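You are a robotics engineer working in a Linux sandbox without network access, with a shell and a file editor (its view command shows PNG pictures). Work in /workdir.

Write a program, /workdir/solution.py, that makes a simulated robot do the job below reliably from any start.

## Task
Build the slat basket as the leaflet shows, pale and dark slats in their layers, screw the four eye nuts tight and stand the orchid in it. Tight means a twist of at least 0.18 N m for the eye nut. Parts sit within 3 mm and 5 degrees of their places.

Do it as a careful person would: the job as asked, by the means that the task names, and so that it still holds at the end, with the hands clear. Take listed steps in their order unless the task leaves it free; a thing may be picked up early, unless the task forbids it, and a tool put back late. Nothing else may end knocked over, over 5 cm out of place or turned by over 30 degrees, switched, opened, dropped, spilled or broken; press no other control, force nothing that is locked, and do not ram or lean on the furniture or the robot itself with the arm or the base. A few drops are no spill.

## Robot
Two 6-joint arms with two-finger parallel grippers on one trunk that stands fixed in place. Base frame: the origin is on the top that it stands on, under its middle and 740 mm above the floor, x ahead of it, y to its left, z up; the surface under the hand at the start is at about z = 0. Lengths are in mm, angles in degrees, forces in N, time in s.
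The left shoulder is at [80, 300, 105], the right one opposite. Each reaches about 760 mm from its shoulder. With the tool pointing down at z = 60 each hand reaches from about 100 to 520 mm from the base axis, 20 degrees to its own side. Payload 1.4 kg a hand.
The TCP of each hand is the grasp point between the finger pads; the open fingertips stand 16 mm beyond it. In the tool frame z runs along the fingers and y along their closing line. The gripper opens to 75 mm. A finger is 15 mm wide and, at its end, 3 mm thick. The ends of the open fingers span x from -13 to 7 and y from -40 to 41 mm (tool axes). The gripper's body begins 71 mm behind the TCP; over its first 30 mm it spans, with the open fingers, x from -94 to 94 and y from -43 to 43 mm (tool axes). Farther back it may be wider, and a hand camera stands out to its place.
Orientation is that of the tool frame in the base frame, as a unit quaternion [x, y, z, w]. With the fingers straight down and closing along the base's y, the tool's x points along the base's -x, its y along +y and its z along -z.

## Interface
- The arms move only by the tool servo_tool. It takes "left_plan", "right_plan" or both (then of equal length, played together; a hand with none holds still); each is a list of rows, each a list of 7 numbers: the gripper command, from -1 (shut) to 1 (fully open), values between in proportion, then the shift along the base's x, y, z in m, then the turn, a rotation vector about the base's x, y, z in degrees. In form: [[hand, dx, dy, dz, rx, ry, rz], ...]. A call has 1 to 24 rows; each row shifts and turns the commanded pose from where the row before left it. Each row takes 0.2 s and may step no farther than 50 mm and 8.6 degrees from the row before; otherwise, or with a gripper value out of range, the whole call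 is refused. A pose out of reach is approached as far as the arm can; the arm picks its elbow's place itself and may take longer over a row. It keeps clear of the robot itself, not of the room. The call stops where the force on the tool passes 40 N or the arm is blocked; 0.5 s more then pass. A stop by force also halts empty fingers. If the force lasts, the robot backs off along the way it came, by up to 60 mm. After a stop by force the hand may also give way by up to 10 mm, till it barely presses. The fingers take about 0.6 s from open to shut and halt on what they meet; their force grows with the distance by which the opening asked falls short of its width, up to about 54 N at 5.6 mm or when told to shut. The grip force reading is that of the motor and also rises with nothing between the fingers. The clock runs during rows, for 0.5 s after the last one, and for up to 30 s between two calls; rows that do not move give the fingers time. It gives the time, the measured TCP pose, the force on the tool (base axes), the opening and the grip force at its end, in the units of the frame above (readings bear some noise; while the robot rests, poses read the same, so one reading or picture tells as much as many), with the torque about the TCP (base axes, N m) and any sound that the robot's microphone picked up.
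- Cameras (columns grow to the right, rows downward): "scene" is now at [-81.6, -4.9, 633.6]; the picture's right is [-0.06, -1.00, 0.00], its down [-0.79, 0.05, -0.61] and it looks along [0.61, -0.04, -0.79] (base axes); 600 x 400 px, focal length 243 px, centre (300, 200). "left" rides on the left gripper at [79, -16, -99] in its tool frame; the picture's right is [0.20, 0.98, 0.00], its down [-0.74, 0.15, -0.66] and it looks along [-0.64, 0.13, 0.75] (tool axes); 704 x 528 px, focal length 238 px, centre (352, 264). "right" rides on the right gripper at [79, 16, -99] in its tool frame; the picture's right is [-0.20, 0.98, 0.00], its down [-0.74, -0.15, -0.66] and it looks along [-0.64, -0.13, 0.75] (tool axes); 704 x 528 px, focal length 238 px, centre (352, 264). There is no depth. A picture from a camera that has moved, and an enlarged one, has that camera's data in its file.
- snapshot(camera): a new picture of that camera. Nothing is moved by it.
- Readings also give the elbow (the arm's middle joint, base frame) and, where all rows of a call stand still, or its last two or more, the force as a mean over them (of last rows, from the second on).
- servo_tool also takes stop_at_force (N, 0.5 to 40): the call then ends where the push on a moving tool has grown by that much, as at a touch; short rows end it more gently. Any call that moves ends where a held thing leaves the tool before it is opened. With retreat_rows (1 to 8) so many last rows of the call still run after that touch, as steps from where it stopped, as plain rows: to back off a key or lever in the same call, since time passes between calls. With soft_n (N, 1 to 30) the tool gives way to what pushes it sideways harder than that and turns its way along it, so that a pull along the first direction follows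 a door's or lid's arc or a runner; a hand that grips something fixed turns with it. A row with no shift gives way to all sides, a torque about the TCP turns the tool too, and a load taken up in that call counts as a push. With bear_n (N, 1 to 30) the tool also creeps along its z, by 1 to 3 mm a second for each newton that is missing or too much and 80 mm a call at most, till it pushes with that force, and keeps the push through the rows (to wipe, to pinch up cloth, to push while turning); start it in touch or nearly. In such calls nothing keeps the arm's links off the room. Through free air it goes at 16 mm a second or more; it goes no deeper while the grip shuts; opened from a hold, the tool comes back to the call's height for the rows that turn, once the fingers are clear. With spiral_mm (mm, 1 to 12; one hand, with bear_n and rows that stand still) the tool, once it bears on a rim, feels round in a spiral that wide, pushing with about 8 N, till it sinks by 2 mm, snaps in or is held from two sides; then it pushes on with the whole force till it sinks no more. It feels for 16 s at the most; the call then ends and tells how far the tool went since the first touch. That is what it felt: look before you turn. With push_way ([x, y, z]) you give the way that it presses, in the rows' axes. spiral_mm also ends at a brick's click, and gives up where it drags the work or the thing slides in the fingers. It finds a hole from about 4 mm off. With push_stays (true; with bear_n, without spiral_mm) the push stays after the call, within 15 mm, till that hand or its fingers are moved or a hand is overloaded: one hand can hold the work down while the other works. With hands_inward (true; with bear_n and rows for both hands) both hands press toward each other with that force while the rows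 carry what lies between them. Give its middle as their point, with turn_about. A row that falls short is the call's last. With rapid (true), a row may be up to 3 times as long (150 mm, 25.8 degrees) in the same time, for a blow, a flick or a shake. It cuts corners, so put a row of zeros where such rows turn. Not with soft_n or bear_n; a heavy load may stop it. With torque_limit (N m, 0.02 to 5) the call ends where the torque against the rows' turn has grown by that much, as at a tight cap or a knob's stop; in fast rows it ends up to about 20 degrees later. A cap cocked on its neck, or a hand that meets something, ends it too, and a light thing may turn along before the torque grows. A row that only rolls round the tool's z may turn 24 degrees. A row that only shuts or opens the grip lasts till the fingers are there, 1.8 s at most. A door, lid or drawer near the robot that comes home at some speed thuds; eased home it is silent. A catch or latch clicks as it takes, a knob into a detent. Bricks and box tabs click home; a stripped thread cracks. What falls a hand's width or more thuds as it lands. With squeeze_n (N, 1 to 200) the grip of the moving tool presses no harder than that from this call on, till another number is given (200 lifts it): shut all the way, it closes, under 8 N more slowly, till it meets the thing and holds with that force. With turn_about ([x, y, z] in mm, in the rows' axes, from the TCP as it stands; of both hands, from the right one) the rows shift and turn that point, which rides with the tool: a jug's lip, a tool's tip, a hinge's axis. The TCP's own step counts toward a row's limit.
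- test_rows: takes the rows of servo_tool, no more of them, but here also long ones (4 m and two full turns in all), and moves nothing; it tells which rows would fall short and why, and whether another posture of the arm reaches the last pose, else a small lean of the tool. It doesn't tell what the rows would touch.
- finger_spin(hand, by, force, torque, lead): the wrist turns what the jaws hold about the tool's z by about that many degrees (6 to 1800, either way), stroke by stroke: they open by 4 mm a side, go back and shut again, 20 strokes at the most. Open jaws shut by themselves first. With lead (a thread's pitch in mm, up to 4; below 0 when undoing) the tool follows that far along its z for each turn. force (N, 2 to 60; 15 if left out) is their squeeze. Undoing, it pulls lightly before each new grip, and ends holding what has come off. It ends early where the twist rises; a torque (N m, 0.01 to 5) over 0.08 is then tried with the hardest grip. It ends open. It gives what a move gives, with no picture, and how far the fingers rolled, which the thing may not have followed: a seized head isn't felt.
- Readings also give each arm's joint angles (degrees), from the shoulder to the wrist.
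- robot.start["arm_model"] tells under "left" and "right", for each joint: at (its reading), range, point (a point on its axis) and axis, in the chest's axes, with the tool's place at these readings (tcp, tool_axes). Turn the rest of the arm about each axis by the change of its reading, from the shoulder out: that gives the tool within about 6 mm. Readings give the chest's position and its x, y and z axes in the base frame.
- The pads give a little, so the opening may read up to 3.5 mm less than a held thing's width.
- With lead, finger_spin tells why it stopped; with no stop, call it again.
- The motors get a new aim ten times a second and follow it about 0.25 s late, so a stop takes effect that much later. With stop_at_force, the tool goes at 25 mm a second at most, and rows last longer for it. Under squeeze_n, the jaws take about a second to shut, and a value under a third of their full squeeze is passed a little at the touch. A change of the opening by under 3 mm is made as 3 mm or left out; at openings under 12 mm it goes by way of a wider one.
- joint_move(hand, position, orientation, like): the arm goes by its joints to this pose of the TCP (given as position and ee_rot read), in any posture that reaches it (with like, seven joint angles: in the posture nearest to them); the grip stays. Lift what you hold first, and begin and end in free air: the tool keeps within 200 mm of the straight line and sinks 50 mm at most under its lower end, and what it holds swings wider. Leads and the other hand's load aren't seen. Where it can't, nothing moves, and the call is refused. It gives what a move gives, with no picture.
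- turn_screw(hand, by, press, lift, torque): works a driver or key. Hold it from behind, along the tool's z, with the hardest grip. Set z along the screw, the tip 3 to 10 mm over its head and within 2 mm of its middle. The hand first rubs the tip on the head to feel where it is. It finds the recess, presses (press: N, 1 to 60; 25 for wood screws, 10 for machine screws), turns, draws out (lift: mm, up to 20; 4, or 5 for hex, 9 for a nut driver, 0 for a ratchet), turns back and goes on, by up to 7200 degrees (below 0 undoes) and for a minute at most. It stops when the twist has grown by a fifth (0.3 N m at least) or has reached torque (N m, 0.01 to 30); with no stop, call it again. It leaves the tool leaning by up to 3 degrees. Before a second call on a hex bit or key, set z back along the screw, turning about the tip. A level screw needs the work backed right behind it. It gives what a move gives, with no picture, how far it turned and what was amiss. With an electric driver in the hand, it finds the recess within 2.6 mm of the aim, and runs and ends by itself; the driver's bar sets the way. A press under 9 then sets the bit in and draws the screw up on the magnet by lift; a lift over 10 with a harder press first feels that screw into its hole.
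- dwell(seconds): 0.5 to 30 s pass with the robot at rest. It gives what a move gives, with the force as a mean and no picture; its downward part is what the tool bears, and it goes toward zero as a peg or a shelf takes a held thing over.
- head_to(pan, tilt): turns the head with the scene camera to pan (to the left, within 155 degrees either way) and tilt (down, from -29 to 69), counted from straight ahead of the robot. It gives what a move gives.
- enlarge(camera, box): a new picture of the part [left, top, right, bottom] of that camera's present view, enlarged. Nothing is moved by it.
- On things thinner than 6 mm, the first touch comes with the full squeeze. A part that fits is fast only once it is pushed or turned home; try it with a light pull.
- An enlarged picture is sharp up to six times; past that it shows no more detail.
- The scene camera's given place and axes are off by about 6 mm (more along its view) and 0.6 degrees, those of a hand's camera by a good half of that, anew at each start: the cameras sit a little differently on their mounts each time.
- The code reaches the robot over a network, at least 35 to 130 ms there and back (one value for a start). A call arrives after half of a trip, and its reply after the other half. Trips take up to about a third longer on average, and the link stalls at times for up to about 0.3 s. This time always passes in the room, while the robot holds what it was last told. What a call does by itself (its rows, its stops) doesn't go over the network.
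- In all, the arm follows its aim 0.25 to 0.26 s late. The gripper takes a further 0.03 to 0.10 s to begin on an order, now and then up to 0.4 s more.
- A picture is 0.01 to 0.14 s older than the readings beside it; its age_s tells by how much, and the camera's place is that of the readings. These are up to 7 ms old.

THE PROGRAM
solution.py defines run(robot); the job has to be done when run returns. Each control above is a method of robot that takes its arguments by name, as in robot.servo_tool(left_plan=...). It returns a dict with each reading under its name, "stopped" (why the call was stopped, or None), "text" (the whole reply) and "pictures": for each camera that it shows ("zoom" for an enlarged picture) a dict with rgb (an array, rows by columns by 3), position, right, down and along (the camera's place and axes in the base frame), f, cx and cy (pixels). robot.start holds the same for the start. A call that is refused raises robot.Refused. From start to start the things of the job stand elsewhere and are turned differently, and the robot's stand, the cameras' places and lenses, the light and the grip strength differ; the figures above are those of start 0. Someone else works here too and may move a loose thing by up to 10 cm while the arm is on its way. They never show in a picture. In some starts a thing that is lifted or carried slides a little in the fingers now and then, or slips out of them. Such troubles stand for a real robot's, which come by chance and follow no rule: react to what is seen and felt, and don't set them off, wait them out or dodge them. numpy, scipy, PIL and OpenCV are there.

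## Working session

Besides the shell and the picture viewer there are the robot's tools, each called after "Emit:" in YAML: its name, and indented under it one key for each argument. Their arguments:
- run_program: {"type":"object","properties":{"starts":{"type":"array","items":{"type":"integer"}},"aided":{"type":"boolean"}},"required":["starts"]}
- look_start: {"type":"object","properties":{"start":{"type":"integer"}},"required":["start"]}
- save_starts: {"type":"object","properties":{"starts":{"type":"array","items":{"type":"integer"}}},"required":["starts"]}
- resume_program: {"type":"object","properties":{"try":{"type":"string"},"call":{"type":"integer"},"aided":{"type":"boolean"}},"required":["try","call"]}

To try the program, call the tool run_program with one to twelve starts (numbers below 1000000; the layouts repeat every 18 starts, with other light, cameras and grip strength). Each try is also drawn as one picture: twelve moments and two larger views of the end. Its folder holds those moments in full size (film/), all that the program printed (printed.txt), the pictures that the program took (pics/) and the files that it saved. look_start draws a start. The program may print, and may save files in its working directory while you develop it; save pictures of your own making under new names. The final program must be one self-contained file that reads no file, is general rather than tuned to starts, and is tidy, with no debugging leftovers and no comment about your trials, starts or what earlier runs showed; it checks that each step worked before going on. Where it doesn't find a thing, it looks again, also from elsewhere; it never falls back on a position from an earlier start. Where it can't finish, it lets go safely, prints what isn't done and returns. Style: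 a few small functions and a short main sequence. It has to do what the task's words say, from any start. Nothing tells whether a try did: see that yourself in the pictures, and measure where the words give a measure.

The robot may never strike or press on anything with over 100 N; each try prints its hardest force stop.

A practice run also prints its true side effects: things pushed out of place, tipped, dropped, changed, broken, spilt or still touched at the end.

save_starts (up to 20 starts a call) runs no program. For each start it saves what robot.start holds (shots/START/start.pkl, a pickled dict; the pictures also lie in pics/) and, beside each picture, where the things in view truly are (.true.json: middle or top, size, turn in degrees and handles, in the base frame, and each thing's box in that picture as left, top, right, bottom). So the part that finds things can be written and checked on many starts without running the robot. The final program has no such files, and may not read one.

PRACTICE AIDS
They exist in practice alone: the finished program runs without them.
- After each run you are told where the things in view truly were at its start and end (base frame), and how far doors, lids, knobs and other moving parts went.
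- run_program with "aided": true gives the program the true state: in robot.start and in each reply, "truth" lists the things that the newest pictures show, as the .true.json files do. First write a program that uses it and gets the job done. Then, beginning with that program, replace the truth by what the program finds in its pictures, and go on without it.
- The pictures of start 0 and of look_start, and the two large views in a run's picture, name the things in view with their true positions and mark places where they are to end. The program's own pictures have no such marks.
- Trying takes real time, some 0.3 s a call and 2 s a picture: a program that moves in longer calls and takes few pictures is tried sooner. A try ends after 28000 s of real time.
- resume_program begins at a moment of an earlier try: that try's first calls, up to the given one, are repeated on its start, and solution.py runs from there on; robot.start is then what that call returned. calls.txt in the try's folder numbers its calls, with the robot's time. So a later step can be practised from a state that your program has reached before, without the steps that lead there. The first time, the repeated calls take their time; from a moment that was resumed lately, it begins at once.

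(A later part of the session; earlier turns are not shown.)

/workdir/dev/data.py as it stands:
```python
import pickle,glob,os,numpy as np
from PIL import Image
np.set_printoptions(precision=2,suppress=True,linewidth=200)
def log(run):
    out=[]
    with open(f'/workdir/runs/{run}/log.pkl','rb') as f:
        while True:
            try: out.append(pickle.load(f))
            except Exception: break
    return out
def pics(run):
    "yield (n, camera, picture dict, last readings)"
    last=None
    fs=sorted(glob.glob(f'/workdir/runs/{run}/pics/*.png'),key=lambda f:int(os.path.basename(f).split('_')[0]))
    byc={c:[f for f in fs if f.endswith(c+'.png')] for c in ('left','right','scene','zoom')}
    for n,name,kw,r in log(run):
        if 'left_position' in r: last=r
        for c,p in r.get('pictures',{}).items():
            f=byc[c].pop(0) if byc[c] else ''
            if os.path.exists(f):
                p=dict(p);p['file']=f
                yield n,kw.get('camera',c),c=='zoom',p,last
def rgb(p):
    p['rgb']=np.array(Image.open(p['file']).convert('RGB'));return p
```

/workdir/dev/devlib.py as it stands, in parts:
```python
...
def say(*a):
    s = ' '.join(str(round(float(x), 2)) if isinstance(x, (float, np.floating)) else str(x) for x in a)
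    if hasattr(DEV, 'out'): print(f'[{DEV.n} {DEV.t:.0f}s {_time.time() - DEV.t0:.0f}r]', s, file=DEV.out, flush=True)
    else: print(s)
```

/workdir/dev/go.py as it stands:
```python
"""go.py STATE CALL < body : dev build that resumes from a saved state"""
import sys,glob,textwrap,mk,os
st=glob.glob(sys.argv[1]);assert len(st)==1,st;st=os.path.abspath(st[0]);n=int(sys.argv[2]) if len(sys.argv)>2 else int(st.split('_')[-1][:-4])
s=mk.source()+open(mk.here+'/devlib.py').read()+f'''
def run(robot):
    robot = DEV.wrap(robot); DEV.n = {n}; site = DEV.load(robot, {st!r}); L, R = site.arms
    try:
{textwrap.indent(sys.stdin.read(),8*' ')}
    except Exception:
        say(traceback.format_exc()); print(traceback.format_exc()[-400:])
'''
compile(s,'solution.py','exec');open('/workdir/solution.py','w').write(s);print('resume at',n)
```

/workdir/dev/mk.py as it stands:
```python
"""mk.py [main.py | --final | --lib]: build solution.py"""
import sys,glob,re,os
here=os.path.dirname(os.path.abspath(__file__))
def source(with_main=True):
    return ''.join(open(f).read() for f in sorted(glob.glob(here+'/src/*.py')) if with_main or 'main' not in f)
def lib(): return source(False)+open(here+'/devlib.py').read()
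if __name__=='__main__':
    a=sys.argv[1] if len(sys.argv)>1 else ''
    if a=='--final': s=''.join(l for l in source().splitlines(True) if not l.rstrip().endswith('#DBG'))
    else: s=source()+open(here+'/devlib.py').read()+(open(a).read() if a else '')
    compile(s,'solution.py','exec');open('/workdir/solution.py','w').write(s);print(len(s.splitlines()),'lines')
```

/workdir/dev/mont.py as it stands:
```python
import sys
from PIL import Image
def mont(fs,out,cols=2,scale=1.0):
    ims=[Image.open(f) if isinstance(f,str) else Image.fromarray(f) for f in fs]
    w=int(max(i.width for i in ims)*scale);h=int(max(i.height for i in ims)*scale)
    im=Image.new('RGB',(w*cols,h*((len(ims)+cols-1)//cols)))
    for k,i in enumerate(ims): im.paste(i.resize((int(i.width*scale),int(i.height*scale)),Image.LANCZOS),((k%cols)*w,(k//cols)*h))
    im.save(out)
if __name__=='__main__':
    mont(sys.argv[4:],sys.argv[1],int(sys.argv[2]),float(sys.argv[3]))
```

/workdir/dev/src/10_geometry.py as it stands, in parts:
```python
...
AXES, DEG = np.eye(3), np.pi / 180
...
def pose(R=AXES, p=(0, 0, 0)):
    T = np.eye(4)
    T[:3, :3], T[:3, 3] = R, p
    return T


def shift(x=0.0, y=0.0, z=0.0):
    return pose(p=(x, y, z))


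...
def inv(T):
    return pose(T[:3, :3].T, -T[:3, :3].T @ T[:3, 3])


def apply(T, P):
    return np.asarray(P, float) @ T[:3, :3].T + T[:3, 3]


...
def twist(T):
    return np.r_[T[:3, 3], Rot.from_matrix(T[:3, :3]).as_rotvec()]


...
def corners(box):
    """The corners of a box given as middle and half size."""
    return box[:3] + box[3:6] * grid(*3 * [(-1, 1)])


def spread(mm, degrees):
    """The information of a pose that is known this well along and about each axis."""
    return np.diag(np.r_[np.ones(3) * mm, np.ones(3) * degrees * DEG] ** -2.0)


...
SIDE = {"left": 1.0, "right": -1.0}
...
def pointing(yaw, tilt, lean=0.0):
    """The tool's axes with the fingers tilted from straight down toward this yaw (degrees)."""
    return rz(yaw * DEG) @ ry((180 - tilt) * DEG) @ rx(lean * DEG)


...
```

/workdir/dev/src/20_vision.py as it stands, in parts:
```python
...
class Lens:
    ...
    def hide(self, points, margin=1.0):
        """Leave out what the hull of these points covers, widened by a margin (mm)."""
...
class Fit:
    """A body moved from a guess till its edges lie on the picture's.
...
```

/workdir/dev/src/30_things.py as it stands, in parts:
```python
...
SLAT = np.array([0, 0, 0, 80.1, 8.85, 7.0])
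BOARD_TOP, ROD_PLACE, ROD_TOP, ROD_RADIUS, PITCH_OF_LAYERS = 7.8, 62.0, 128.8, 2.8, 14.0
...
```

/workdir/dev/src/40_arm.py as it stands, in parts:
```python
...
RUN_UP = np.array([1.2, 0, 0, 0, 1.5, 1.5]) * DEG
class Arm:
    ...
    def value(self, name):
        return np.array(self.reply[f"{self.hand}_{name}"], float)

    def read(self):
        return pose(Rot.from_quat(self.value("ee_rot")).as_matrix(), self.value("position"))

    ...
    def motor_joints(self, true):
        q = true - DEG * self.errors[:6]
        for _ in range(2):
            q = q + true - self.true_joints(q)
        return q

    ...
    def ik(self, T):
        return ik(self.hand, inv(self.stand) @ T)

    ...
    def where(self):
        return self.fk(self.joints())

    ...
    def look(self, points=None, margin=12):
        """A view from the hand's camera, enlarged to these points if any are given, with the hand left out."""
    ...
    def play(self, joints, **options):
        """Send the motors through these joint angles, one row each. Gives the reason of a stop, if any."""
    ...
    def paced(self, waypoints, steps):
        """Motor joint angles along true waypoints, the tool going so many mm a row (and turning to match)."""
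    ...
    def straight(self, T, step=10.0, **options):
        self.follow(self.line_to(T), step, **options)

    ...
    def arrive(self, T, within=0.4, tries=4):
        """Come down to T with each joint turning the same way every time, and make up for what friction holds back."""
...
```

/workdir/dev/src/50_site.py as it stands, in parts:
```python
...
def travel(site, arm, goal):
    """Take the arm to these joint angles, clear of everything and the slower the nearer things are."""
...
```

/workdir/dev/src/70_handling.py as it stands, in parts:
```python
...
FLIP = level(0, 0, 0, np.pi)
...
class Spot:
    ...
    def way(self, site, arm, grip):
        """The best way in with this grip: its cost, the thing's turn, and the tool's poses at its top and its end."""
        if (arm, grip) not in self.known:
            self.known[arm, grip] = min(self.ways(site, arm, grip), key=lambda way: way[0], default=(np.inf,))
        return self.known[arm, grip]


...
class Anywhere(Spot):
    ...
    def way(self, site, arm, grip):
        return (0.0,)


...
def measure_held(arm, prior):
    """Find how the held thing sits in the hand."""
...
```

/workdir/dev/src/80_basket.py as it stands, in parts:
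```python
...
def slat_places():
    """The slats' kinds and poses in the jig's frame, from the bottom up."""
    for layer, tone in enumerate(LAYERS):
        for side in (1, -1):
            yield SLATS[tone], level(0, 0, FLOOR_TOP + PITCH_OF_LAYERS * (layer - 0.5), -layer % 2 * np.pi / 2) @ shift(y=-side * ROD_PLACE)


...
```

Emit:
resume_program:
  try: "012_start0"
  call: 140

```text
start 0: the program ran to its end; ended at 392 s after 111 calls; force stops 0; side effects: none; picture: runs/014_start0/film.png
truly, at the start (base frame, mm): pale slat middle [278.0, 14.0, 7.0], turned 4.0 degrees; pale slat middle [362.0, 109.0, 7.0], turned -6.0 degrees; pale slat middle [331.0, 155.0, 7.0], turned 2.0 degrees; pale slat middle [302.0, 203.0, 7.0], turned 179.0 degrees; dark slat middle [182.0, -151.0, 7.0], turned -82.0 degrees; dark slat middle [311.0, -293.0, 7.0], turned -9.0 degrees; dark slat middle [298.0, -364.0, 7.0], turned -5.0 degrees; dark slat middle [266.0, -424.0, 7.0], turned -5.0 degrees; pale slat middle [270.0, 254.0, 7.0], turned 10.0 degrees; pale slat middle [363.0, 314.0, 7.0], turned -3.0 degrees; pale slat middle [426.0, 399.0, 7.0], turned 1.0 degrees; pale slat middle [511.0, 158.0, 7.0], turned -101.0 degrees; dark slat middle [262.0, -506.0, 7.0], turned 178.0 degrees; dark slat middle [472.0, -551.0, 7.0], turned 10.0 degrees; basket orchid middle [612.0, -359.0, 72.0], turned -1.0 degrees; eye nut middle [539.0, -442.0, 7.0], turned 162.0 degrees
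truly, at the end (base frame, mm): pale slat middle [442.0, -106.0, 44.0], turned -90.0 degrees; pale slat middle [380.0, -167.0, 30.0], turned 0.0 degrees; pale slat middle [380.0, -42.0, 30.0], turned 0.0 degrees; pale slat middle [302.0, 203.0, 7.0], turned 179.0 degrees; dark slat middle [182.0, -151.0, 7.0], turned -82.0 degrees; dark slat middle [311.0, -293.0, 7.0], turned -9.0 degrees; dark slat middle [298.0, -364.0, 7.0], turned -5.0 degrees; dark slat middle [266.0, -424.0, 7.0], turned -5.0 degrees; pale slat middle [270.0, 254.0, 7.0], turned 10.0 degrees; pale slat middle [426.0, 399.0, 7.0], turned 1.0 degrees; pale slat middle [511.0, 158.0, 7.0], turned -101.0 degrees; dark slat middle [262.0, -506.0, 7.0], turned 178.0 degrees; dark slat middle [472.0, -551.0, 7.0], turned 10.0 degrees; basket orchid middle [612.0, -359.0, 72.0], turned -1.0 degrees; eye nut middle [539.0, -442.0, 7.0], turned 162.0 degrees; eye nut middle [480.0, -330.0, 7.0], turned -37.0 degrees
```

```bash
cd /workdir/runs/014_start0; cat say.txt | cut -c1-170; ls pics | tr '\n' ' '; head -3 calls.txt; tail -2 calls.txt
```

```text
[140 187s 0r] move pale slat right 0.96 [353.39 107.24] [ 369.64 -165.45   28.8 ] [ 0.64 13.76] 20.0
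[142 193s 3r]  confirm 1.0 [ 0.26  3.63 -0.05] 6.78 0.77
[144 197s 4r]   arrive [-0.99 -0.06 -3.85] [ 0.47 -0.05 -0.15]
[145 199s 5r]   arrive [-0.21  0.97  2.2 ] [-0.31 -0.1   0.1 ]
[147 203s 7r]  pick right [-0.46 -1.41 -0.51] 16.7
[149 205s 9r]  held 0.95 56 [ 2.64  0.03  0.47  0.08  0.06 -0.3 ]
[151 212s 13r]   arrive [ 0.22 -1.76  2.2 ] [-0.09  0.48 -0.05]
[152 214s 14r]   arrive [ 0.45  0.73 -0.7 ] [0.19 0.01 0.12]
[153 216s 15r]   arrive [0.12 0.55 0.98] [-0.09 -0.21 -0.07]
[154 218s 16r]   arrive [-0.66 -0.93 -1.87] [0.16 0.14 0.01]
[155 218s 17r] jig 0.86 309 [ 0.23 -0.46  0.04  0.06 -0.13 -0.13]
[158 221s 20r]   arrive [-0.25  0.65 -0.02] [ 0.03 -0.14  0.11]
[159 223s 20r]   arrive [1.72 0.29 4.07] [-0.13 -0.25 -0.1 ]
[160 224s 22r]   arrive [-0.54 -0.62 -3.93] [0.01 0.44 0.01]
[161 227s 23r]   arrive [ 0.33 -0.41  1.29] [-0.11 -0.14  0.02]
[162 227s 24r] jig 0.89 274 [ 0.52 -0.72  0.49  0.18 -0.04 -0.09]
[162 227s 24r] miss [-0.18  0.15  0.97 -0.   -0.23 -0.01]
[163 229s 25r]   arrive [-1.11  0.52 -0.6 ] [0.26 0.13 0.09]
[164 230s 26r]   arrive [-0.23  0.53 -1.1 ] [-0.03  0.11 -0.21]
[165 233s 27r]   arrive [ 0.47 -0.83 -0.02] [ 0.14 -0.12  0.1 ]
[166 234s 28r]   arrive [ 1.15 -0.7   0.29] [-0.34 -0.11  0.08]
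[167 234s 29r] jig 0.89 274 [ 0.68 -0.53  0.98  0.25 -0.04 -0.07]
[167 234s 29r] miss [ 1.   -0.64 -0.12  0.28 -0.11  0.02]
[167 234s 29r] saved over 167
[168 237s 30r] down 132.8 [-0.21  0.22  0.9 ] [-0.1  0.2  0.7] [-0.05  0.03  0.01]
[169 238s 31r] down 126.8 [-0.69  0.85  1.01] [0.8 1.4 0.5] [-0.02 -0.02 -0.01]
[170 240s 33r] down 118.8 [-1.05  0.28 -0.39] [1.5 0.5 0.1] [-0.02  0.01 -0.02]
[172 245s 36r] end [-0.11  0.52  3.22] [1.2 1.1 1. ]
[176 251s 40r] move pale slat left 2.4 [321.74 153.39] [369.81 -41.45  28.8 ] [-1.17 13.73] 26.0
[179 256s 43r]  confirm 1.0 [-0.12  1.46  0.06] 6.94 0.0
[181 260s 44r]   arrive [ 0.5  -0.5   2.59] [-0.04 -0.18 -0.23]
[182 262s 44r]   arrive [-0.88 -0.16 -0.55] [-0.18  0.06  0.16]
[184 265s 46r]  pick left [ 0.65 -0.07  0.03] 16.7
[186 268s 48r]  held 0.79 56 [ 0.01 -0.25  2.14 -0.05 -0.57 -0.07]
[188 273s 51r]   arrive [ 0.94  0.34 -1.58] [-0.04 -0.16 -0.02]
[189 275s 52r]   arrive [-0.74 -0.32 -2.79] [-0.35  0.32  0.15]
[190 277s 53r]   arrive [0.12 0.4  1.38] [0.1  0.31 0.05]
[191 279s 54r]   arrive [-0.05  0.16 -2.35] [-0.27 -0.05  0.03]
[192 279s 55r] jig 0.88 263 [ 0.12  0.02  0.58  0.05 -0.18  0.32]
[195 282s 58r]   arrive [-1.35 -0.7  -0.85] [ 0.35 -0.03 -0.13]
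[196 285s 59r]   arrive [0.92 1.04 0.32] [0.09 0.21 0.15]
[197 287s 60r]   arrive [ 1.16 -0.74 -0.06] [-0.06 -0.27  0.08]
[198 289s 61r]   arrive [-1.85 -0.13  0.92] [-0.21  0.08 -0.01]
[199 289s 62r] jig 0.91 206 [ 0.72 -0.22  0.52 -0.06  0.16  0.17]
[199 289s 62r] miss [-3.44 -0.11  1.09  0.29 -0.25  0.25]
[200 291s 63r]   arrive [0.56 0.68 0.86] [ 0.22 -0.13 -0.24]
[201 293s 65r]   arrive [-0.59 -0.68 -1.03] [ 0.06 -0.02  0.15]
[202 295s 66r]   arrive [ 1.07  0.78 -0.12] [ 0.13 -0.01 -0.11]
[203 297s 67r]   arrive [-0.49 -0.19 -0.86] [-0.52  0.13  0.16]
[204 297s 68r] jig 0.92 219 [ 0.72 -0.38  0.3  -0.07  0.    0.19]
[204 297s 68r] miss [-0.12  0.06 -0.64  0.55  0.29  0.06]
[204 297s 68r] saved over 204
[205 300s 69r] down 132.8 [ 1.03  0.14 -0.12] [ 1.7 -3.   1.5] [0.04 0.   0.05]
[206 301s 70r] down 126.8 [0.94 0.12 0.86] [ 1.4 -2.3  0.5] [ 0.03  0.03 -0.02]
[207 303s 71r] down 118.8 [ 0.56 -0.08  3.03] [ 0.9 -1.3  0. ] [ 0.   -0.01  0.04]
[209 308s 74r] end [0.17 0.25 6.39] [ 0.9 -0.7 -0.2]
[213 314s 78r] move pale slat left 2.84 [279.3   17.65] [ 431.73 -103.54   42.8 ] [-45.31  12.93] 40.0
[216 319s 81r]  confirm 1.0 [-10.61  -3.6   -0.56] 6.54 0.0
[218 323s 82r]   arrive [ 1.15 -1.19  6.55] [ 1.   -0.53 -0.43]
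[219 325s 82r]   arrive [-0.2   1.05 -0.95] [-0.35  0.1   0.28]
[221 328s 84r]  pick left [-0.17  1.06 -0.9 ] 16.7
[223 331s 86r]  held 0.54 54 [ 0.15 -0.01  1.21  0.2   0.27  0.2 ]
[226 345s 93r]   arrive [-0.96  0.32 -6.38] [ 0.19  1.13 -0.51]
[227 349s 96r]   arrive [0.04 0.11 3.4 ] [-0.25 -0.59  0.24]
[228 353s 98r]   arrive [-0.24 -1.    5.54] [-0.56 -0.34  0.55]
[229 358s 101r]   arrive [ -0.14   1.43 -11.54] [ 1.06  0.91 -0.95]
[230 358s 102r] jig 0.85 254 [ 4.63 -0.87  1.52 -0.2   0.19 -0.03]
[233 361s 105r]   arrive [ 0.24 -0.39  3.24] [0.03 0.11 0.04]
[234 363s 106r]   arrive [ 0.52 -0.05  0.39] [-0.22 -0.25  0.31]
[235 366s 107r]   arrive [-0.36 -1.32 -0.32] [-0.11 -0.16 -0.08]
[236 368s 108r]   arrive [ 1.02  0.64 -0.54] [ 0.05  0.03 -0.15]
[237 368s 109r] jig 0.79 267 [ 2.32 -0.11 -0.26 -0.47  0.28 -0.1 ]
[237 368s 109r] miss [ 0.7   3.16  1.32 -0.05  0.3   0.15]
[238 370s 110r]   arrive [-1.37  0.18  0.88] [0.02 0.12 0.09]
[239 372s 111r]   arrive [ 0.95 -0.43 -0.24] [ 0.06  0.01 -0.02]
[240 374s 112r]   arrive [-0.46  0.18 -0.31] [ 0.15 -0.15 -0.23]
[241 376s 114r]   arrive [ 0.11  1.29 -2.19] [ 0.04  0.18 -0.09]
[242 376s 114r] jig 0.8 261 [ 1.88  0.56  0.22 -0.22  0.2  -0.01]
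[242 376s 114r] miss [-1.17  0.76 -2.9  -0.16 -0.06 -0.04]
[242 376s 114r] saved over 242
[243 378s 115r] down 132.8 [ 0.94 -0.48  2.75] [ 2.1 -1.3  0.6] [ 0.03 -0.03 -0.02]
[244 380s 116r] down 126.8 [0.35 0.11 2.2 ] [ 0.4 -1.9  0.4] [ 0.04  0.03 -0.01]
[245 382s 118r] down 118.8 [ 0.06 -0.26  1.97] [ 2.4 -1.9  1. ] [0.06 0.04 0.02]
[247 386s 121r] end [0.47 0.48 5.22] [ 2.6 -2.1  1.1]
168_right.json 168_right.png 176_zoom.json 176_zoom.png 183_right.json 183_right.png 184_zoom.json 184_zoom.png 185_zoom.json 185_zoom.png 191_right.json 191_right.png 197_right.json 197_right.png 201_right.json 201_right.png 204_right.json 204_right.png 207_right.json 207_right.png 210_left.json 210_left.png 218_zoom.json 218_zoom.png 225_left.json 225_left.png 226_zoom.json 226_zoom.png 227_zoom.json 227_zoom.png 232_left.json 232_left.png 238_left.json 238_left.png 242_left.json 242_left.png 246_left.json 246_left.png 248_left.json 248_left.png 251_left.json 251_left.png 259_zoom.json 259_zoom.png 267_left.json 267_left.png 268_zoom.json 268_zoom.png 269_zoom.json 269_zoom.png 275_left.json 275_left.png 280_left.json 280_left.png 284_left.json 284_left.png 288_left.json 288_left.png 290_left.json 290_left.png 1 1.2 s servo_tool
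2 3.3 s servo_tool
3 5.2 s servo_tool
250 391.5 s servo_tool
251 391.7 s snapshot
```

View /workdir/runs/014_start0/film.png

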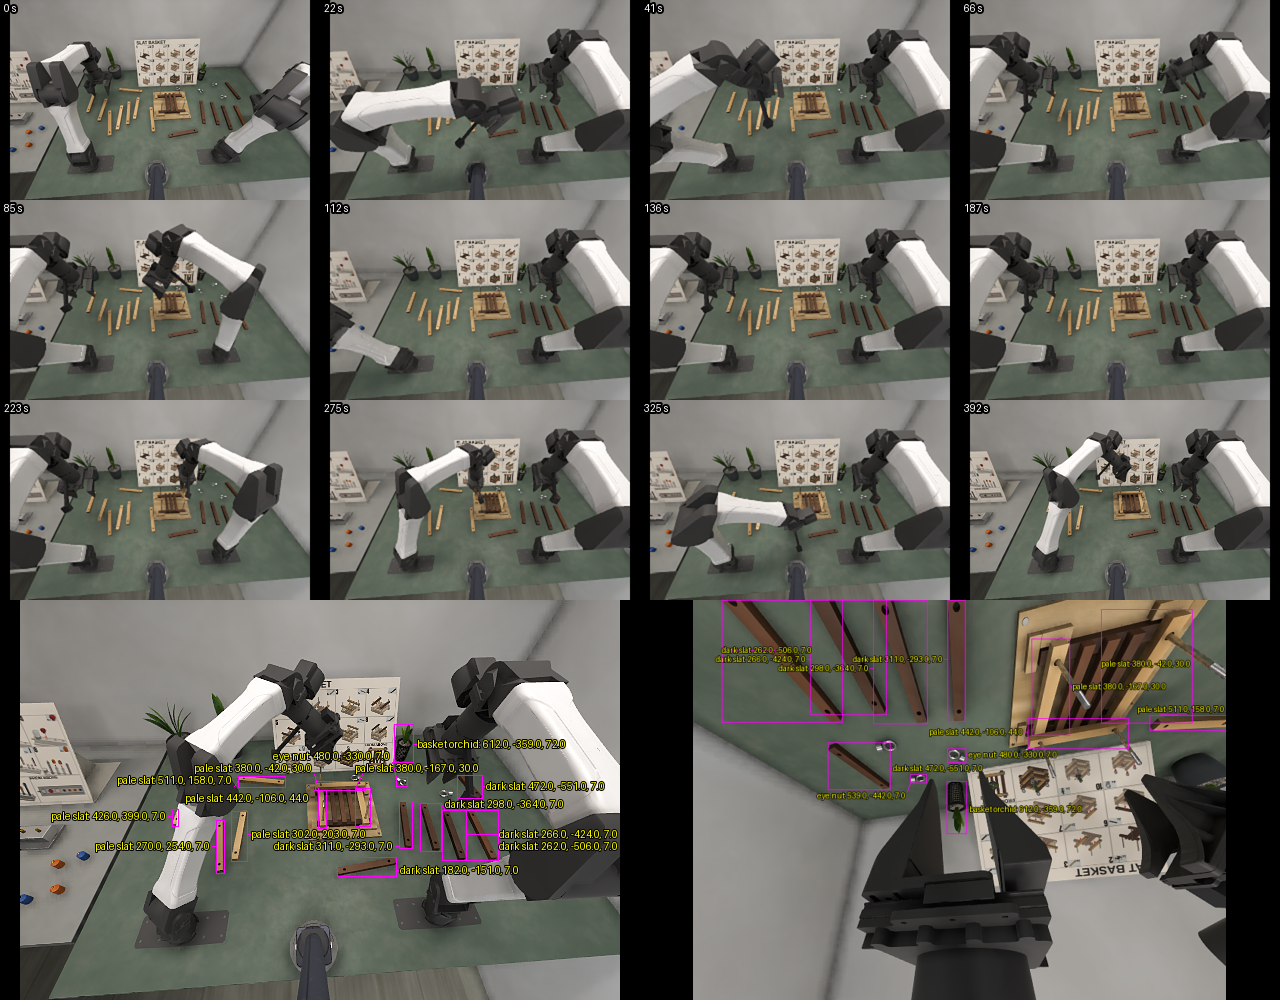

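```bash
cd /workdir/dev; cat > /tmp/a.py <<'E'
import sys; sys.path.insert(0,'/workdir/dev')
from off import *
def rd(r,h): return pose(Rot.from_quat(r[h+'_ee_rot']).as_matrix(),r[h+'_position'])
L0=log('012_start0');aim={h:rd(L0[0][3],h) for h in SIDE};t=0
for LL,off in ((L0,0),(log('014_start0'),1)):
  for n,name,kw,r in LL:
    if name=='snapshot' and off and 'right_position' in r and n<172: print(n,'snap',r['right_position'])
    if name!='servo_tool': continue
    for h in SIDE:
        if h+'_plan' in kw:
            qs=[ik(h,aim[h])]
            for row in kw[h+'_plan']:
                aim[h]=pose(Rot.from_rotvec(np.array(row[4:])*DEG).as_matrix()@aim[h][:3,:3],aim[h][:3,3]+1000*np.array(row[1:4]));qs.append(ik(h,aim[h]))
            if off and (n<176 or 224<n<237): print(n,h[0],len(qs)-1,round(r['time']-t,1),'mv',(qs[-1]-qs[-4])/DEG,'err',(ik(h,rd(r,h))-qs[-1])/DEG,rd(r,h)[:3,3]-aim[h][:3,3],'q3',round(qs[-1][2]/DEG), r['text'][:0])
    t=r['time']
print([r['text'] for n,name,kw,r in LL if n==229 and name=='servo_tool'][0][:700])
E
python3 /tmp/a.py 2>/dev/null
```

```text
141 r 24 5.7 mv [ 3.18  3.9  -3.1  -0.23  1.    3.45] err [ 0.1  -0.1  -0.47  0.6  -0.41  0.15] [-2.2  0.6  2.7] q3 39 
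143 r 3 2.0 mv [0. 0. 0. 0. 0. 0.] err [ 0.06  0.35 -0.36  0.13 -0.21 -0.01] [-0.7  1.  -1.4] q3 39 
144 r 7 2.0 mv [-0.2  -0.23  1.37 -1.14 -0.26 -0.24] err [ 0.19  0.38  0.16 -0.08  0.31  0.16] [-1.   0.  -3.9] q3 43 
145 r 8 2.3 mv [-0.1  -0.2   1.19 -0.98 -0.13 -0.12] err [ 0.25  0.16  0.1  -0.12  0.27  0.22] [-1.2  1.  -1.7] q3 43 
146 r 7 2.0 mv [-0.09  0.08  1.36 -1.36 -0.   -0.1 ] err [ 0.17 -0.22  0.9  -0.46  0.16  0.21] [-1.6 -0.4 -2.2] q3 47 
147 r 3 1.5 mv [0. 0. 0. 0. 0. 0.] err [ 0.22  0.12 -0.54  0.57  0.28  0.24] [-1.1  0.5  1.4] q3 47 
148 r 9 2.4 mv [ 0.2   0.44 -3.7   3.32  0.04  0.21] err [-0.2  -0.15  0.77 -0.32 -0.05 -0.35] [ 0.7 -2.1 -2.2] q3 36 
150 r 19 5.0 mv [-1.65  1.44  1.68 -2.77 -0.47 -1.89] err [-0.14 -1.06  0.68 -0.1   0.09 -0.06] [-2.6 -2.1  2.4] q3 90 
151 r 6 1.9 mv [-0.13 -0.1   0.98 -0.87 -0.16 -0.15] err [-0.08  0.06 -0.22  0.49 -0.06 -0.16] [-1.  -0.8  0.4] q3 93 
152 r 6 1.9 mv [-0.25 -0.11  1.11 -1.01 -0.31 -0.32] err [ 0.1   0.25 -0.27  0.43  0.17  0.15] [-0.6  0.  -0.3] q3 94 
153 r 6 1.8 mv [-0.29 -0.13  1.2  -1.08 -0.36 -0.36] err [ 0.2   0.13 -0.33  0.39  0.19  0.15] [-0.5  0.6  0.7] q3 94 
154 r 6 1.9 mv [-0.25 -0.11  1.11 -1.   -0.31 -0.32] err [0.14 0.05 0.16 0.17 0.27 0.13] [-1.2 -0.3 -1.2] q3 94 
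158 r 9 3.1 mv [-0.29 -0.12  1.19 -1.07 -0.37 -0.36] err [ 0.3  -0.05  0.29  0.06  0.38  0.39] [-1.5  0.4 -1.2] q3 91 
159 r 6 1.9 mv [-0.28 -0.12  1.18 -1.06 -0.34 -0.35] err [ 0.23  0.16 -0.84  0.67  0.33  0.18] [0.2 0.7 2.9] q3 91 
160 r 6 1.8 mv [-0.18 -0.09  1.03 -0.93 -0.22 -0.22] err [ 0.09  0.27 -0.11  0.24  0.12  0.11] [-0.4  0.1 -1.1] q3 92 
161 r 7 2.1 mv [-0.19 -0.11  1.05 -0.94 -0.22 -0.23] err [-0.02  0.15 -0.25  0.3   0.03 -0.  ] [-0.1 -0.3  0.2] q3 91 
163 r 6 2.1 mv [-0.25 -0.13  1.16 -1.03 -0.31 -0.3 ] err [ 0.24  0.18 -0.18  0.46  0.31  0.36] [-1.2  0.3 -0.4] q3 91 
164 r 6 1.8 mv [-0.28 -0.13  1.21 -1.06 -0.36 -0.35] err [ 0.33  0.26 -0.04  0.33  0.27  0.26] [-1.4  0.9 -1.5] q3 91 
165 r 7 2.1 mv [-0.11 -0.13  0.96 -0.84 -0.14 -0.13] err [0.25 0.23 0.02 0.24 0.42 0.27] [-0.9  0.1 -1.5] q3 91 
166 r 6 1.8 mv [-0.28 -0.14  1.22 -1.08 -0.36 -0.35] err [-0.09  0.17  0.05 -0.02  0.04 -0.01] [ 0.3 -0.6 -1.2] q3 91 
168 r 6 2.4 mv [ 0.12 -0.02  0.56 -0.44  0.12  0.1 ] err [-0.2   0.19 -0.19  0.21 -0.31 -0.14] [ 0.1 -0.4 -0.3] q3 92 
169 r 5 1.6 mv [ 0.02 -0.04  0.73 -0.69  0.01  0.02] err [-0.09  0.24 -0.29  0.38 -0.31 -0.02] [-0.4  0.2 -0.2] q3 94 
170 r 7 2.1 mv [ 0.01 -0.05  0.67 -0.62  0.    0.01] err [-0.15  0.12  0.16  0.05 -0.31  0.04] [-0.7 -0.3 -1.6] q3 96 
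172 r 19 4.7 mv [ 0.02  0.62  1.62 -2.24  0.    0.02] err [-0.17 -0.16 -0.29  0.39 -0.28 -0.01] [ 0.2 -0.1  2. ] q3 113 
173 r 3 1.4 mv [0. 0. 0. 0. 0. 0.] err [-0.14 -0.06 -0.25  0.33 -0.07 -0.02] [ 0.3 -0.6  1.3] q3 113 
175 r 16 4.1 mv [-0.01  0.56 -4.3   3.76  0.02  0.01] err [-0.05 -0.47  0.45 -0.23 -0.18 -0.14] [-1.1 -0.4  0.5] q3 87 
225 l 17 4.0 mv [-0.01  4.08 -3.38 -0.96 -0.   -0.01] err [ 0.23 -1.08  2.17 -0.93  0.38  0.17] [-1.6 -0.3 -0.6] q3 16 
226 l 16 3.9 mv [ 0.   -0.8   1.75 -0.95  0.    0.  ] err [ 0.26  0.68 -0.52  0.57  0.74  0.28] [-0.9  0.  -4.9] q3 23 
227 l 18 4.2 mv [ 0.   -0.8   1.75 -0.95  0.    0.  ] err [ 0.16 -0.71  1.6  -0.78  0.44  0.29] [-0.8  0.1 -1.4] q3 23 
228 l 19 4.5 mv [ 0.   -1.27  2.71 -1.44  0.    0.  ] err [ 0.31 -1.37  1.71 -1.1   0.65  0.32] [-1.  -0.9  4.3] q3 20 
229 l 18 4.2 mv [ 0.   -1.18  2.52 -1.34  0.    0.  ] err [ 0.18 -0.14  1.69 -0.57  0.54  0.24] [-1.1  0.4 -7.4] q3 21 
233 l 11 3.8 mv [-0.01 -0.42  1.46 -1.03 -0.   -0.01] err [ 0.22  1.17 -1.57  1.49  0.59  0.18] [-0.9  0.1 -4.2] q3 43 
234 l 7 2.0 mv [ 0.01 -0.36  1.32 -0.96  0.    0.01] err [ 0.18  0.64 -0.59  0.67  0.55  0.04] [-0.4  0.1 -3.8] q3 45 
235 l 8 2.2 mv [ 0.01 -0.37  1.31 -0.95  0.    0.01] err [ 0.31  0.41 -0.01  0.02  0.56  0.37] [-0.8 -1.2 -4.1] q3 44 
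236 l 8 2.3 mv [ 0.01 -0.38  1.34 -0.96  0.    0.01] err [ 0.16  0.67 -0.35  0.24  0.47  0.33] [ 0.2 -0.5 -4.7] q3 43 
time: 357.6
left_position: [464.7, -62.5, 145.2]
left_ee_rot: [0.657, 0.67, -0.243, 0.244]
left_contact_force: [2.1, -1.2, 0.6]
left_ft_torque: [0.06, 0.07, 0.02]
left_width: 16.7
left_grasp_force: 54.0
left_joint angles: [35.5, 55.2, 0.0, 22.4, 75.7, 58.5, -45.7]
left_elbow: [253.1, 162.0, 255.8]
right_position: [292.1, -304.5, 224.3]
right_ee_rot: [-0.021, 0.982, -0.013, 0.189]
right_contact_force: [-0.2, 1.0, 0.0]
right_ft_torque: [0.03, 0.03, 0.0]
right_width: 35.9
right_grasp_force: 0.0
right_joint angles: [0.0, -14.5, 0.0, 94.1, 78.7, 90.9, -2.5]
right_elbow: [14.1, -299.9, 361.1]
left joints allow a turn about the tool's z of: [70.0, 0.0]
chest position: [0.1, 0.1, 105.0]
chest axes: 
```

```bash
cd /workdir/dev; python3 go.py st/state_start0_0.pkl 140 <<'E'
arm = R; T0 = pose(pointing(10, 20), (370, -200, 190)); travel(site, arm, arm.ik(T0))
def err(tag): say(tag, (ik(arm.hand, arm.read()) - ik(arm.hand, arm.aim)) / DEG, arm.read()[:3, 3] - arm.aim[:3, 3])
q0 = arm.motor_joints(arm.ik(T0)); way = lambda: arm.paced([arm.ik(shift(z=10) @ T0) + RUN_UP, arm.ik(T0)], [8, 3])
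arm.play(way()); err('A')
for k in range(8): arm.reply = robot.dwell(seconds=0.5); err(' dwell')
arm.play(way()); err('B')
for k in range(14): arm.play([q0]); err(' row')
for n in (3, 8, 16):
    for k in range(4): arm.play(way() + [q0] * n); err(f'C{n}')
ST = np.array([0.45, 0.55, -0.65, 0.65, 0.55, 0.55]) * DEG
for k in range(5): arm.play(way() + [q0 + 1.4 * (-1) ** k * (1 - 0.062 * k) * ST for k in range(15)] + [q0]); err('D')
E
```

```text
resume at 140
```

Emit:
resume_program:
  try: "012_start0"
  call: 140

```text
start 0: the program ran to its end; ended at 279 s after 42 calls; force stops 0; side effects: none; picture: runs/015_start0/film.png
truly, at the start (base frame, mm): pale slat middle [278.0, 14.0, 7.0], turned 4.0 degrees; pale slat middle [362.0, 109.0, 7.0], turned -6.0 degrees; pale slat middle [331.0, 155.0, 7.0], turned 2.0 degrees; pale slat middle [302.0, 203.0, 7.0], turned 179.0 degrees; dark slat middle [182.0, -151.0, 7.0], turned -82.0 degrees; dark slat middle [311.0, -293.0, 7.0], turned -9.0 degrees; dark slat middle [298.0, -364.0, 7.0], turned -5.0 degrees; dark slat middle [266.0, -424.0, 7.0], turned -5.0 degrees; pale slat middle [270.0, 254.0, 7.0], turned 10.0 degrees; pale slat middle [363.0, 314.0, 7.0], turned -3.0 degrees; pale slat middle [426.0, 399.0, 7.0], turned 1.0 degrees; pale slat middle [511.0, 158.0, 7.0], turned -101.0 degrees; dark slat middle [262.0, -506.0, 7.0], turned 178.0 degrees; dark slat middle [472.0, -551.0, 7.0], turned 10.0 degrees; basket orchid middle [612.0, -359.0, 72.0], turned -1.0 degrees; eye nut middle [539.0, -442.0, 7.0], turned 162.0 degrees
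truly, at the end (base frame, mm): pale slat middle [278.0, 14.0, 7.0], turned 4.0 degrees; pale slat middle [362.0, 109.0, 7.0], turned -6.0 degrees; pale slat middle [331.0, 155.0, 7.0], turned 2.0 degrees; pale slat middle [302.0, 203.0, 7.0], turned 179.0 degrees; dark slat middle [182.0, -151.0, 7.0], turned -82.0 degrees; dark slat middle [311.0, -293.0, 7.0], turned -9.0 degrees; dark slat middle [298.0, -364.0, 7.0], turned -5.0 degrees; dark slat middle [266.0, -424.0, 7.0], turned -5.0 degrees; pale slat middle [270.0, 254.0, 7.0], turned 10.0 degrees; pale slat middle [363.0, 314.0, 7.0], turned -3.0 degrees; pale slat middle [426.0, 399.0, 7.0], turned 1.0 degrees; pale slat middle [511.0, 158.0, 7.0], turned -101.0 degrees; dark slat middle [262.0, -506.0, 7.0], turned 178.0 degrees; dark slat middle [472.0, -551.0, 7.0], turned 10.0 degrees; basket orchid middle [612.0, -359.0, 72.0], turned -1.0 degrees; eye nut middle [539.0, -442.0, 7.0], turned 162.0 degrees
```

```bash
cat /workdir/runs/015_start0/say.txt | cut -c1-120
```

```text
[142 191s 1r] A [ 0.26  0.48 -0.3   0.25  0.5   0.33] [ 0.5  0.5 -1.3]
[143 192s 1r]  dwell [ 0.26  0.48 -0.3   0.25  0.5   0.33] [ 0.5  0.5 -1.3]
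[144 193s 2r]  dwell [ 0.26  0.48 -0.3   0.25  0.5   0.33] [ 0.5  0.5 -1.3]
[145 194s 2r]  dwell [ 0.26  0.48 -0.3   0.25  0.5   0.33] [ 0.5  0.5 -1.3]
[146 195s 2r]  dwell [ 0.26  0.48 -0.3   0.25  0.5   0.33] [ 0.5  0.5 -1.3]
[147 196s 3r]  dwell [ 0.26  0.48 -0.27  0.23  0.5   0.33] [ 0.5  0.5 -1.4]
[148 197s 4r]  dwell [ 0.26  0.46 -0.25  0.23  0.5   0.34] [ 0.4  0.5 -1.4]
[149 198s 4r]  dwell [ 0.26  0.46 -0.25  0.23  0.5   0.34] [ 0.4  0.5 -1.4]
[150 200s 5r]  dwell [ 0.26  0.46 -0.25  0.23  0.5   0.34] [ 0.4  0.5 -1.4]
[151 201s 6r] B [-0.03  0.41 -0.03 -0.03  0.05  0.01] [ 0.9  0.  -2.1]
[152 202s 6r]  row [-0.03  0.41 -0.03 -0.03  0.05  0.01] [ 0.9  0.  -2.1]
[153 203s 6r]  row [-0.03  0.41 -0.03 -0.03  0.05  0.01] [ 0.9  0.  -2.1]
[154 204s 7r]  row [-0.04  0.38  0.   -0.04  0.04  0.  ] [ 0.8 -0.1 -2.1]
[155 205s 7r]  row [-0.04  0.38  0.   -0.04  0.04  0.  ] [ 0.8 -0.1 -2.1]
[156 206s 8r]  row [-0.04  0.38  0.   -0.04  0.04  0.  ] [ 0.8 -0.1 -2.1]
[157 206s 8r]  row [-0.04  0.38  0.   -0.04  0.04  0.  ] [ 0.8 -0.1 -2.1]
[158 207s 8r]  row [-0.04  0.38  0.   -0.04  0.04  0.  ] [ 0.8 -0.1 -2.1]
[159 208s 8r]  row [-0.04  0.38  0.   -0.04  0.04  0.  ] [ 0.8 -0.1 -2.1]
[160 209s 9r]  row [-0.04  0.38  0.   -0.04  0.04  0.  ] [ 0.8 -0.1 -2.1]
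[161 210s 9r]  row [-0.04  0.38  0.   -0.04  0.04  0.  ] [ 0.8 -0.1 -2.1]
[162 211s 10r]  row [-0.06  0.38  0.01 -0.04  0.04 -0.01] [ 0.8 -0.2 -2.1]
[163 212s 10r]  row [-0.06  0.38  0.01 -0.04  0.04 -0.01] [ 0.8 -0.2 -2.1]
[164 212s 10r]  row [-0.06  0.38  0.01 -0.04  0.04 -0.01] [ 0.8 -0.2 -2.1]
[165 213s 11r]  row [-0.06  0.38  0.01 -0.04  0.04 -0.01] [ 0.8 -0.2 -2.1]
[166 215s 11r] C3 [ 0.23  0.27 -0.13  0.34  0.14  0.38] [-0.9  1.  -1.1]
[167 218s 12r] C3 [ 0.25 -0.05  0.2  -0.11  0.33  0.22] [-0.4  0.6 -0.6]
[168 220s 12r] C3 [ 0.05  0.34 -0.28  0.32  0.23  0.29] [ 0.1 -0.1 -0.7]
[169 222s 13r] C3 [ 0.12  0.06 -0.03  0.09  0.15  0.12] [-0.3  0.3 -0.2]
[170 225s 14r] C8 [0.16 0.03 0.13 0.09 0.2  0.52] [-0.9  0.5 -0.9]
[171 229s 16r] C8 [ 0.11 -0.03  0.55 -0.17  0.07  0.03] [-1.1  0.1 -2.5]
[172 232s 16r] C8 [ 0.18  0.11 -0.12  0.37  0.12  0.21] [-1.2  0.5 -0.3]
[173 235s 18r] C8 [ 0.14  0.14 -0.13  0.35  0.15  0.4 ] [-1.   0.4 -0.4]
[174 240s 19r] C16 [ 0.2   0.09 -0.09  0.26  0.19  0.44] [-0.9  0.7 -0.2]
[175 245s 21r] C16 [0.23 0.19 0.07 0.02 0.27 0.23] [-0.2  0.7 -1.4]
[176 250s 22r] C16 [ 0.09  0.47 -0.38  0.37  0.04  0.02] [ 0.2  0.5 -1. ]
[177 254s 23r] C16 [ 0.11  0.47 -0.33  0.35  0.18  0.13] [ 0.2  0.3 -1.2]
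[178 259s 25r] D [ 0.15  0.23 -0.3   0.19  0.06  0.29] [0.2 1.  0.1]
[179 264s 27r] D [ 0.08 -0.1   0.11  0.08  0.02  0.1 ] [-0.9  0.2 -0.1]
[180 269s 29r] D [-0.06 -0.03 -0.11  0.24  0.08 -0.04] [-0.5 -0.8  0.5]
[181 274s 30r] D [ 0.11  0.06  0.13 -0.1  -0.01 -0.09] [-0.1  0.6 -0.9]
[182 279s 32r] D [-0.05 -0.07  0.13  0.05  0.01  0.22] [-0.6 -0.4 -0.3]
```

```bash
cd /workdir/runs/014_start0/pics; python3 /workdir/dev/mont.py /tmp/m.png 3 0.75 176_zoom.png 183_right.png 197_right.png 184_zoom.png 185_zoom.png 201_right.png 267_left.png 269_zoom.png 280_left.png
```

```text
(no output)
```

View /tmp/m.png

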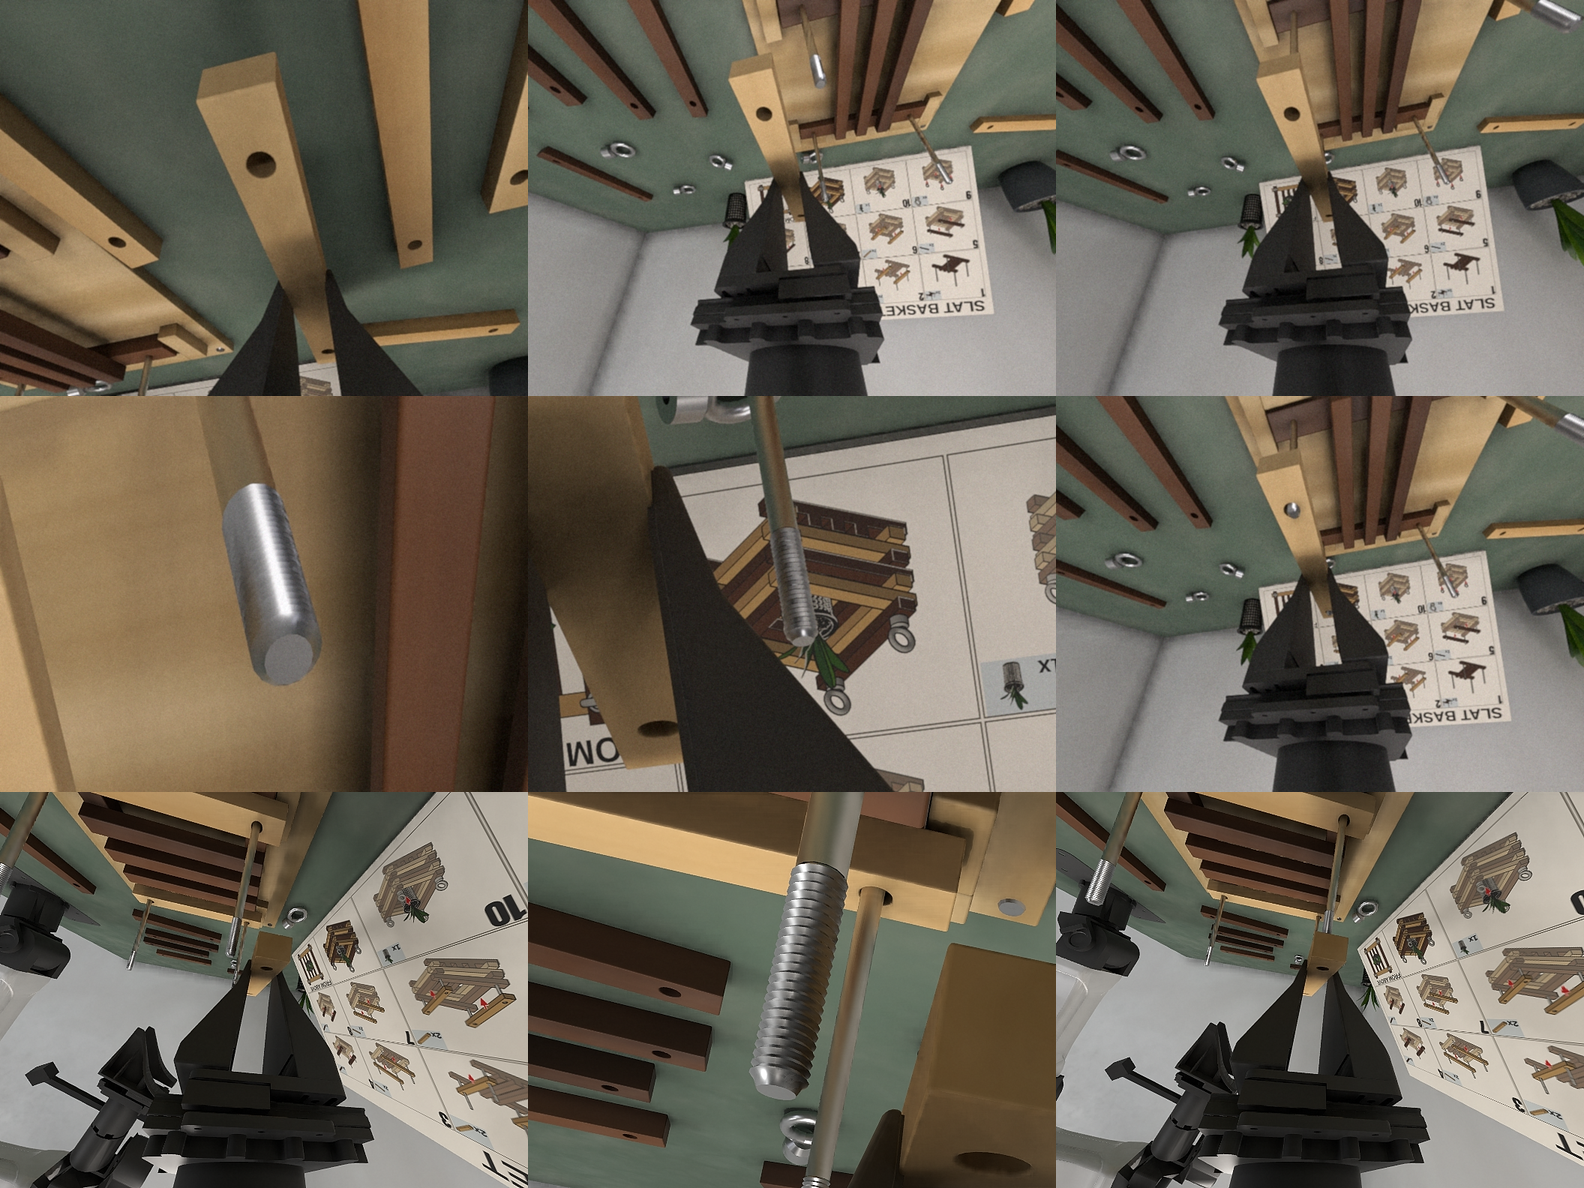

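```bash
cd /workdir/dev; python3 go.py '../runs/014_start0/state_over_167.pkl' <<'E'
arm = R; kind, place = next(slat_places()); over = ROD_TOP + 7 + 3
def tool(jig, z, dx=0, dy=0): return jig @ shift(dx, dy, z - place[2, 3]) @ place @ turn @ inv(arm.held[1])
turn = pose() if (arm.where() @ arm.held[1])[0, 0] > 0 else FLIP
def sight():
    v = arm.look(); v.hide(apply(arm.where() @ arm.held[1], corners(SLAT)), 2)
    return Fit(v, site.jig, site.jig_edges, spread(4, 1.5), (6, 4, 3, 2)).pose
jig = sight()
for dx, dy in ((0, 2), (0, -2), (2, 0), (-2, 0), (0, 3.5), (0, -3.5), (3.5, 0), (-3.5, 0), (0, 5.5), (6, 0)):
    arm.arrive(tool(jig, over, dx, dy), tries=1); say('try', dx, dy)
    for z in (over - 5, over - 9, over - 13):
        T = tool(jig, z, dx, dy); arm.straight(T, 1.5); say('   down', z, arm.where()[:3, 3] - T[:3, 3], twist(inv(T) @ arm.where())[3:] / DEG, arm.value('contact_force'), arm.value('ft_torque'))
    arm.look()
    arm.straight(tool(jig, over + 6, dx, dy), 3)
    old = arm.held; measure_held(arm, spread([4, 0.5, 2.5], [1, 3, 1]))
E
```

```text
resume at 167
```

Emit:
resume_program:
  try: "014_start0"
  call: 167

```text
start 0: the program ran to its end; ended at 327 s after 71 calls; force stops 0; side effects: sb slat is still touched; picture: runs/016_start0/film.png
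truly, at the start (base frame, mm): pale slat middle [278.0, 14.0, 7.0], turned 4.0 degrees; pale slat middle [362.0, 109.0, 7.0], turned -6.0 degrees; pale slat middle [331.0, 155.0, 7.0], turned 2.0 degrees; pale slat middle [302.0, 203.0, 7.0], turned 179.0 degrees; dark slat middle [182.0, -151.0, 7.0], turned -82.0 degrees; dark slat middle [311.0, -293.0, 7.0], turned -9.0 degrees; dark slat middle [298.0, -364.0, 7.0], turned -5.0 degrees; dark slat middle [266.0, -424.0, 7.0], turned -5.0 degrees; pale slat middle [270.0, 254.0, 7.0], turned 10.0 degrees; pale slat middle [363.0, 314.0, 7.0], turned -3.0 degrees; pale slat middle [426.0, 399.0, 7.0], turned 1.0 degrees; pale slat middle [511.0, 158.0, 7.0], turned -101.0 degrees; dark slat middle [262.0, -506.0, 7.0], turned 178.0 degrees; dark slat middle [472.0, -551.0, 7.0], turned 10.0 degrees; basket orchid middle [612.0, -359.0, 72.0], turned -1.0 degrees; eye nut middle [539.0, -442.0, 7.0], turned 162.0 degrees
truly, at the end (base frame, mm): pale slat middle [278.0, 14.0, 7.0], turned 4.0 degrees; pale slat middle [387.0, -169.0, 144.0], turned 0.0 degrees; pale slat middle [331.0, 155.0, 7.0], turned 2.0 degrees; pale slat middle [302.0, 203.0, 7.0], turned 179.0 degrees; dark slat middle [182.0, -151.0, 7.0], turned -82.0 degrees; dark slat middle [311.0, -293.0, 7.0], turned -9.0 degrees; dark slat middle [298.0, -364.0, 7.0], turned -5.0 degrees; dark slat middle [266.0, -424.0, 7.0], turned -5.0 degrees; pale slat middle [270.0, 254.0, 7.0], turned 10.0 degrees; pale slat middle [363.0, 314.0, 7.0], turned -3.0 degrees; pale slat middle [426.0, 399.0, 7.0], turned 1.0 degrees; pale slat middle [511.0, 158.0, 7.0], turned -101.0 degrees; dark slat middle [262.0, -506.0, 7.0], turned 178.0 degrees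; dark slat middle [472.0, -551.0, 7.0], turned 10.0 degrees; basket orchid middle [612.0, -359.0, 72.0], turned -1.0 degrees; eye nut middle [539.0, -442.0, 7.0], turned 162.0 degrees
```

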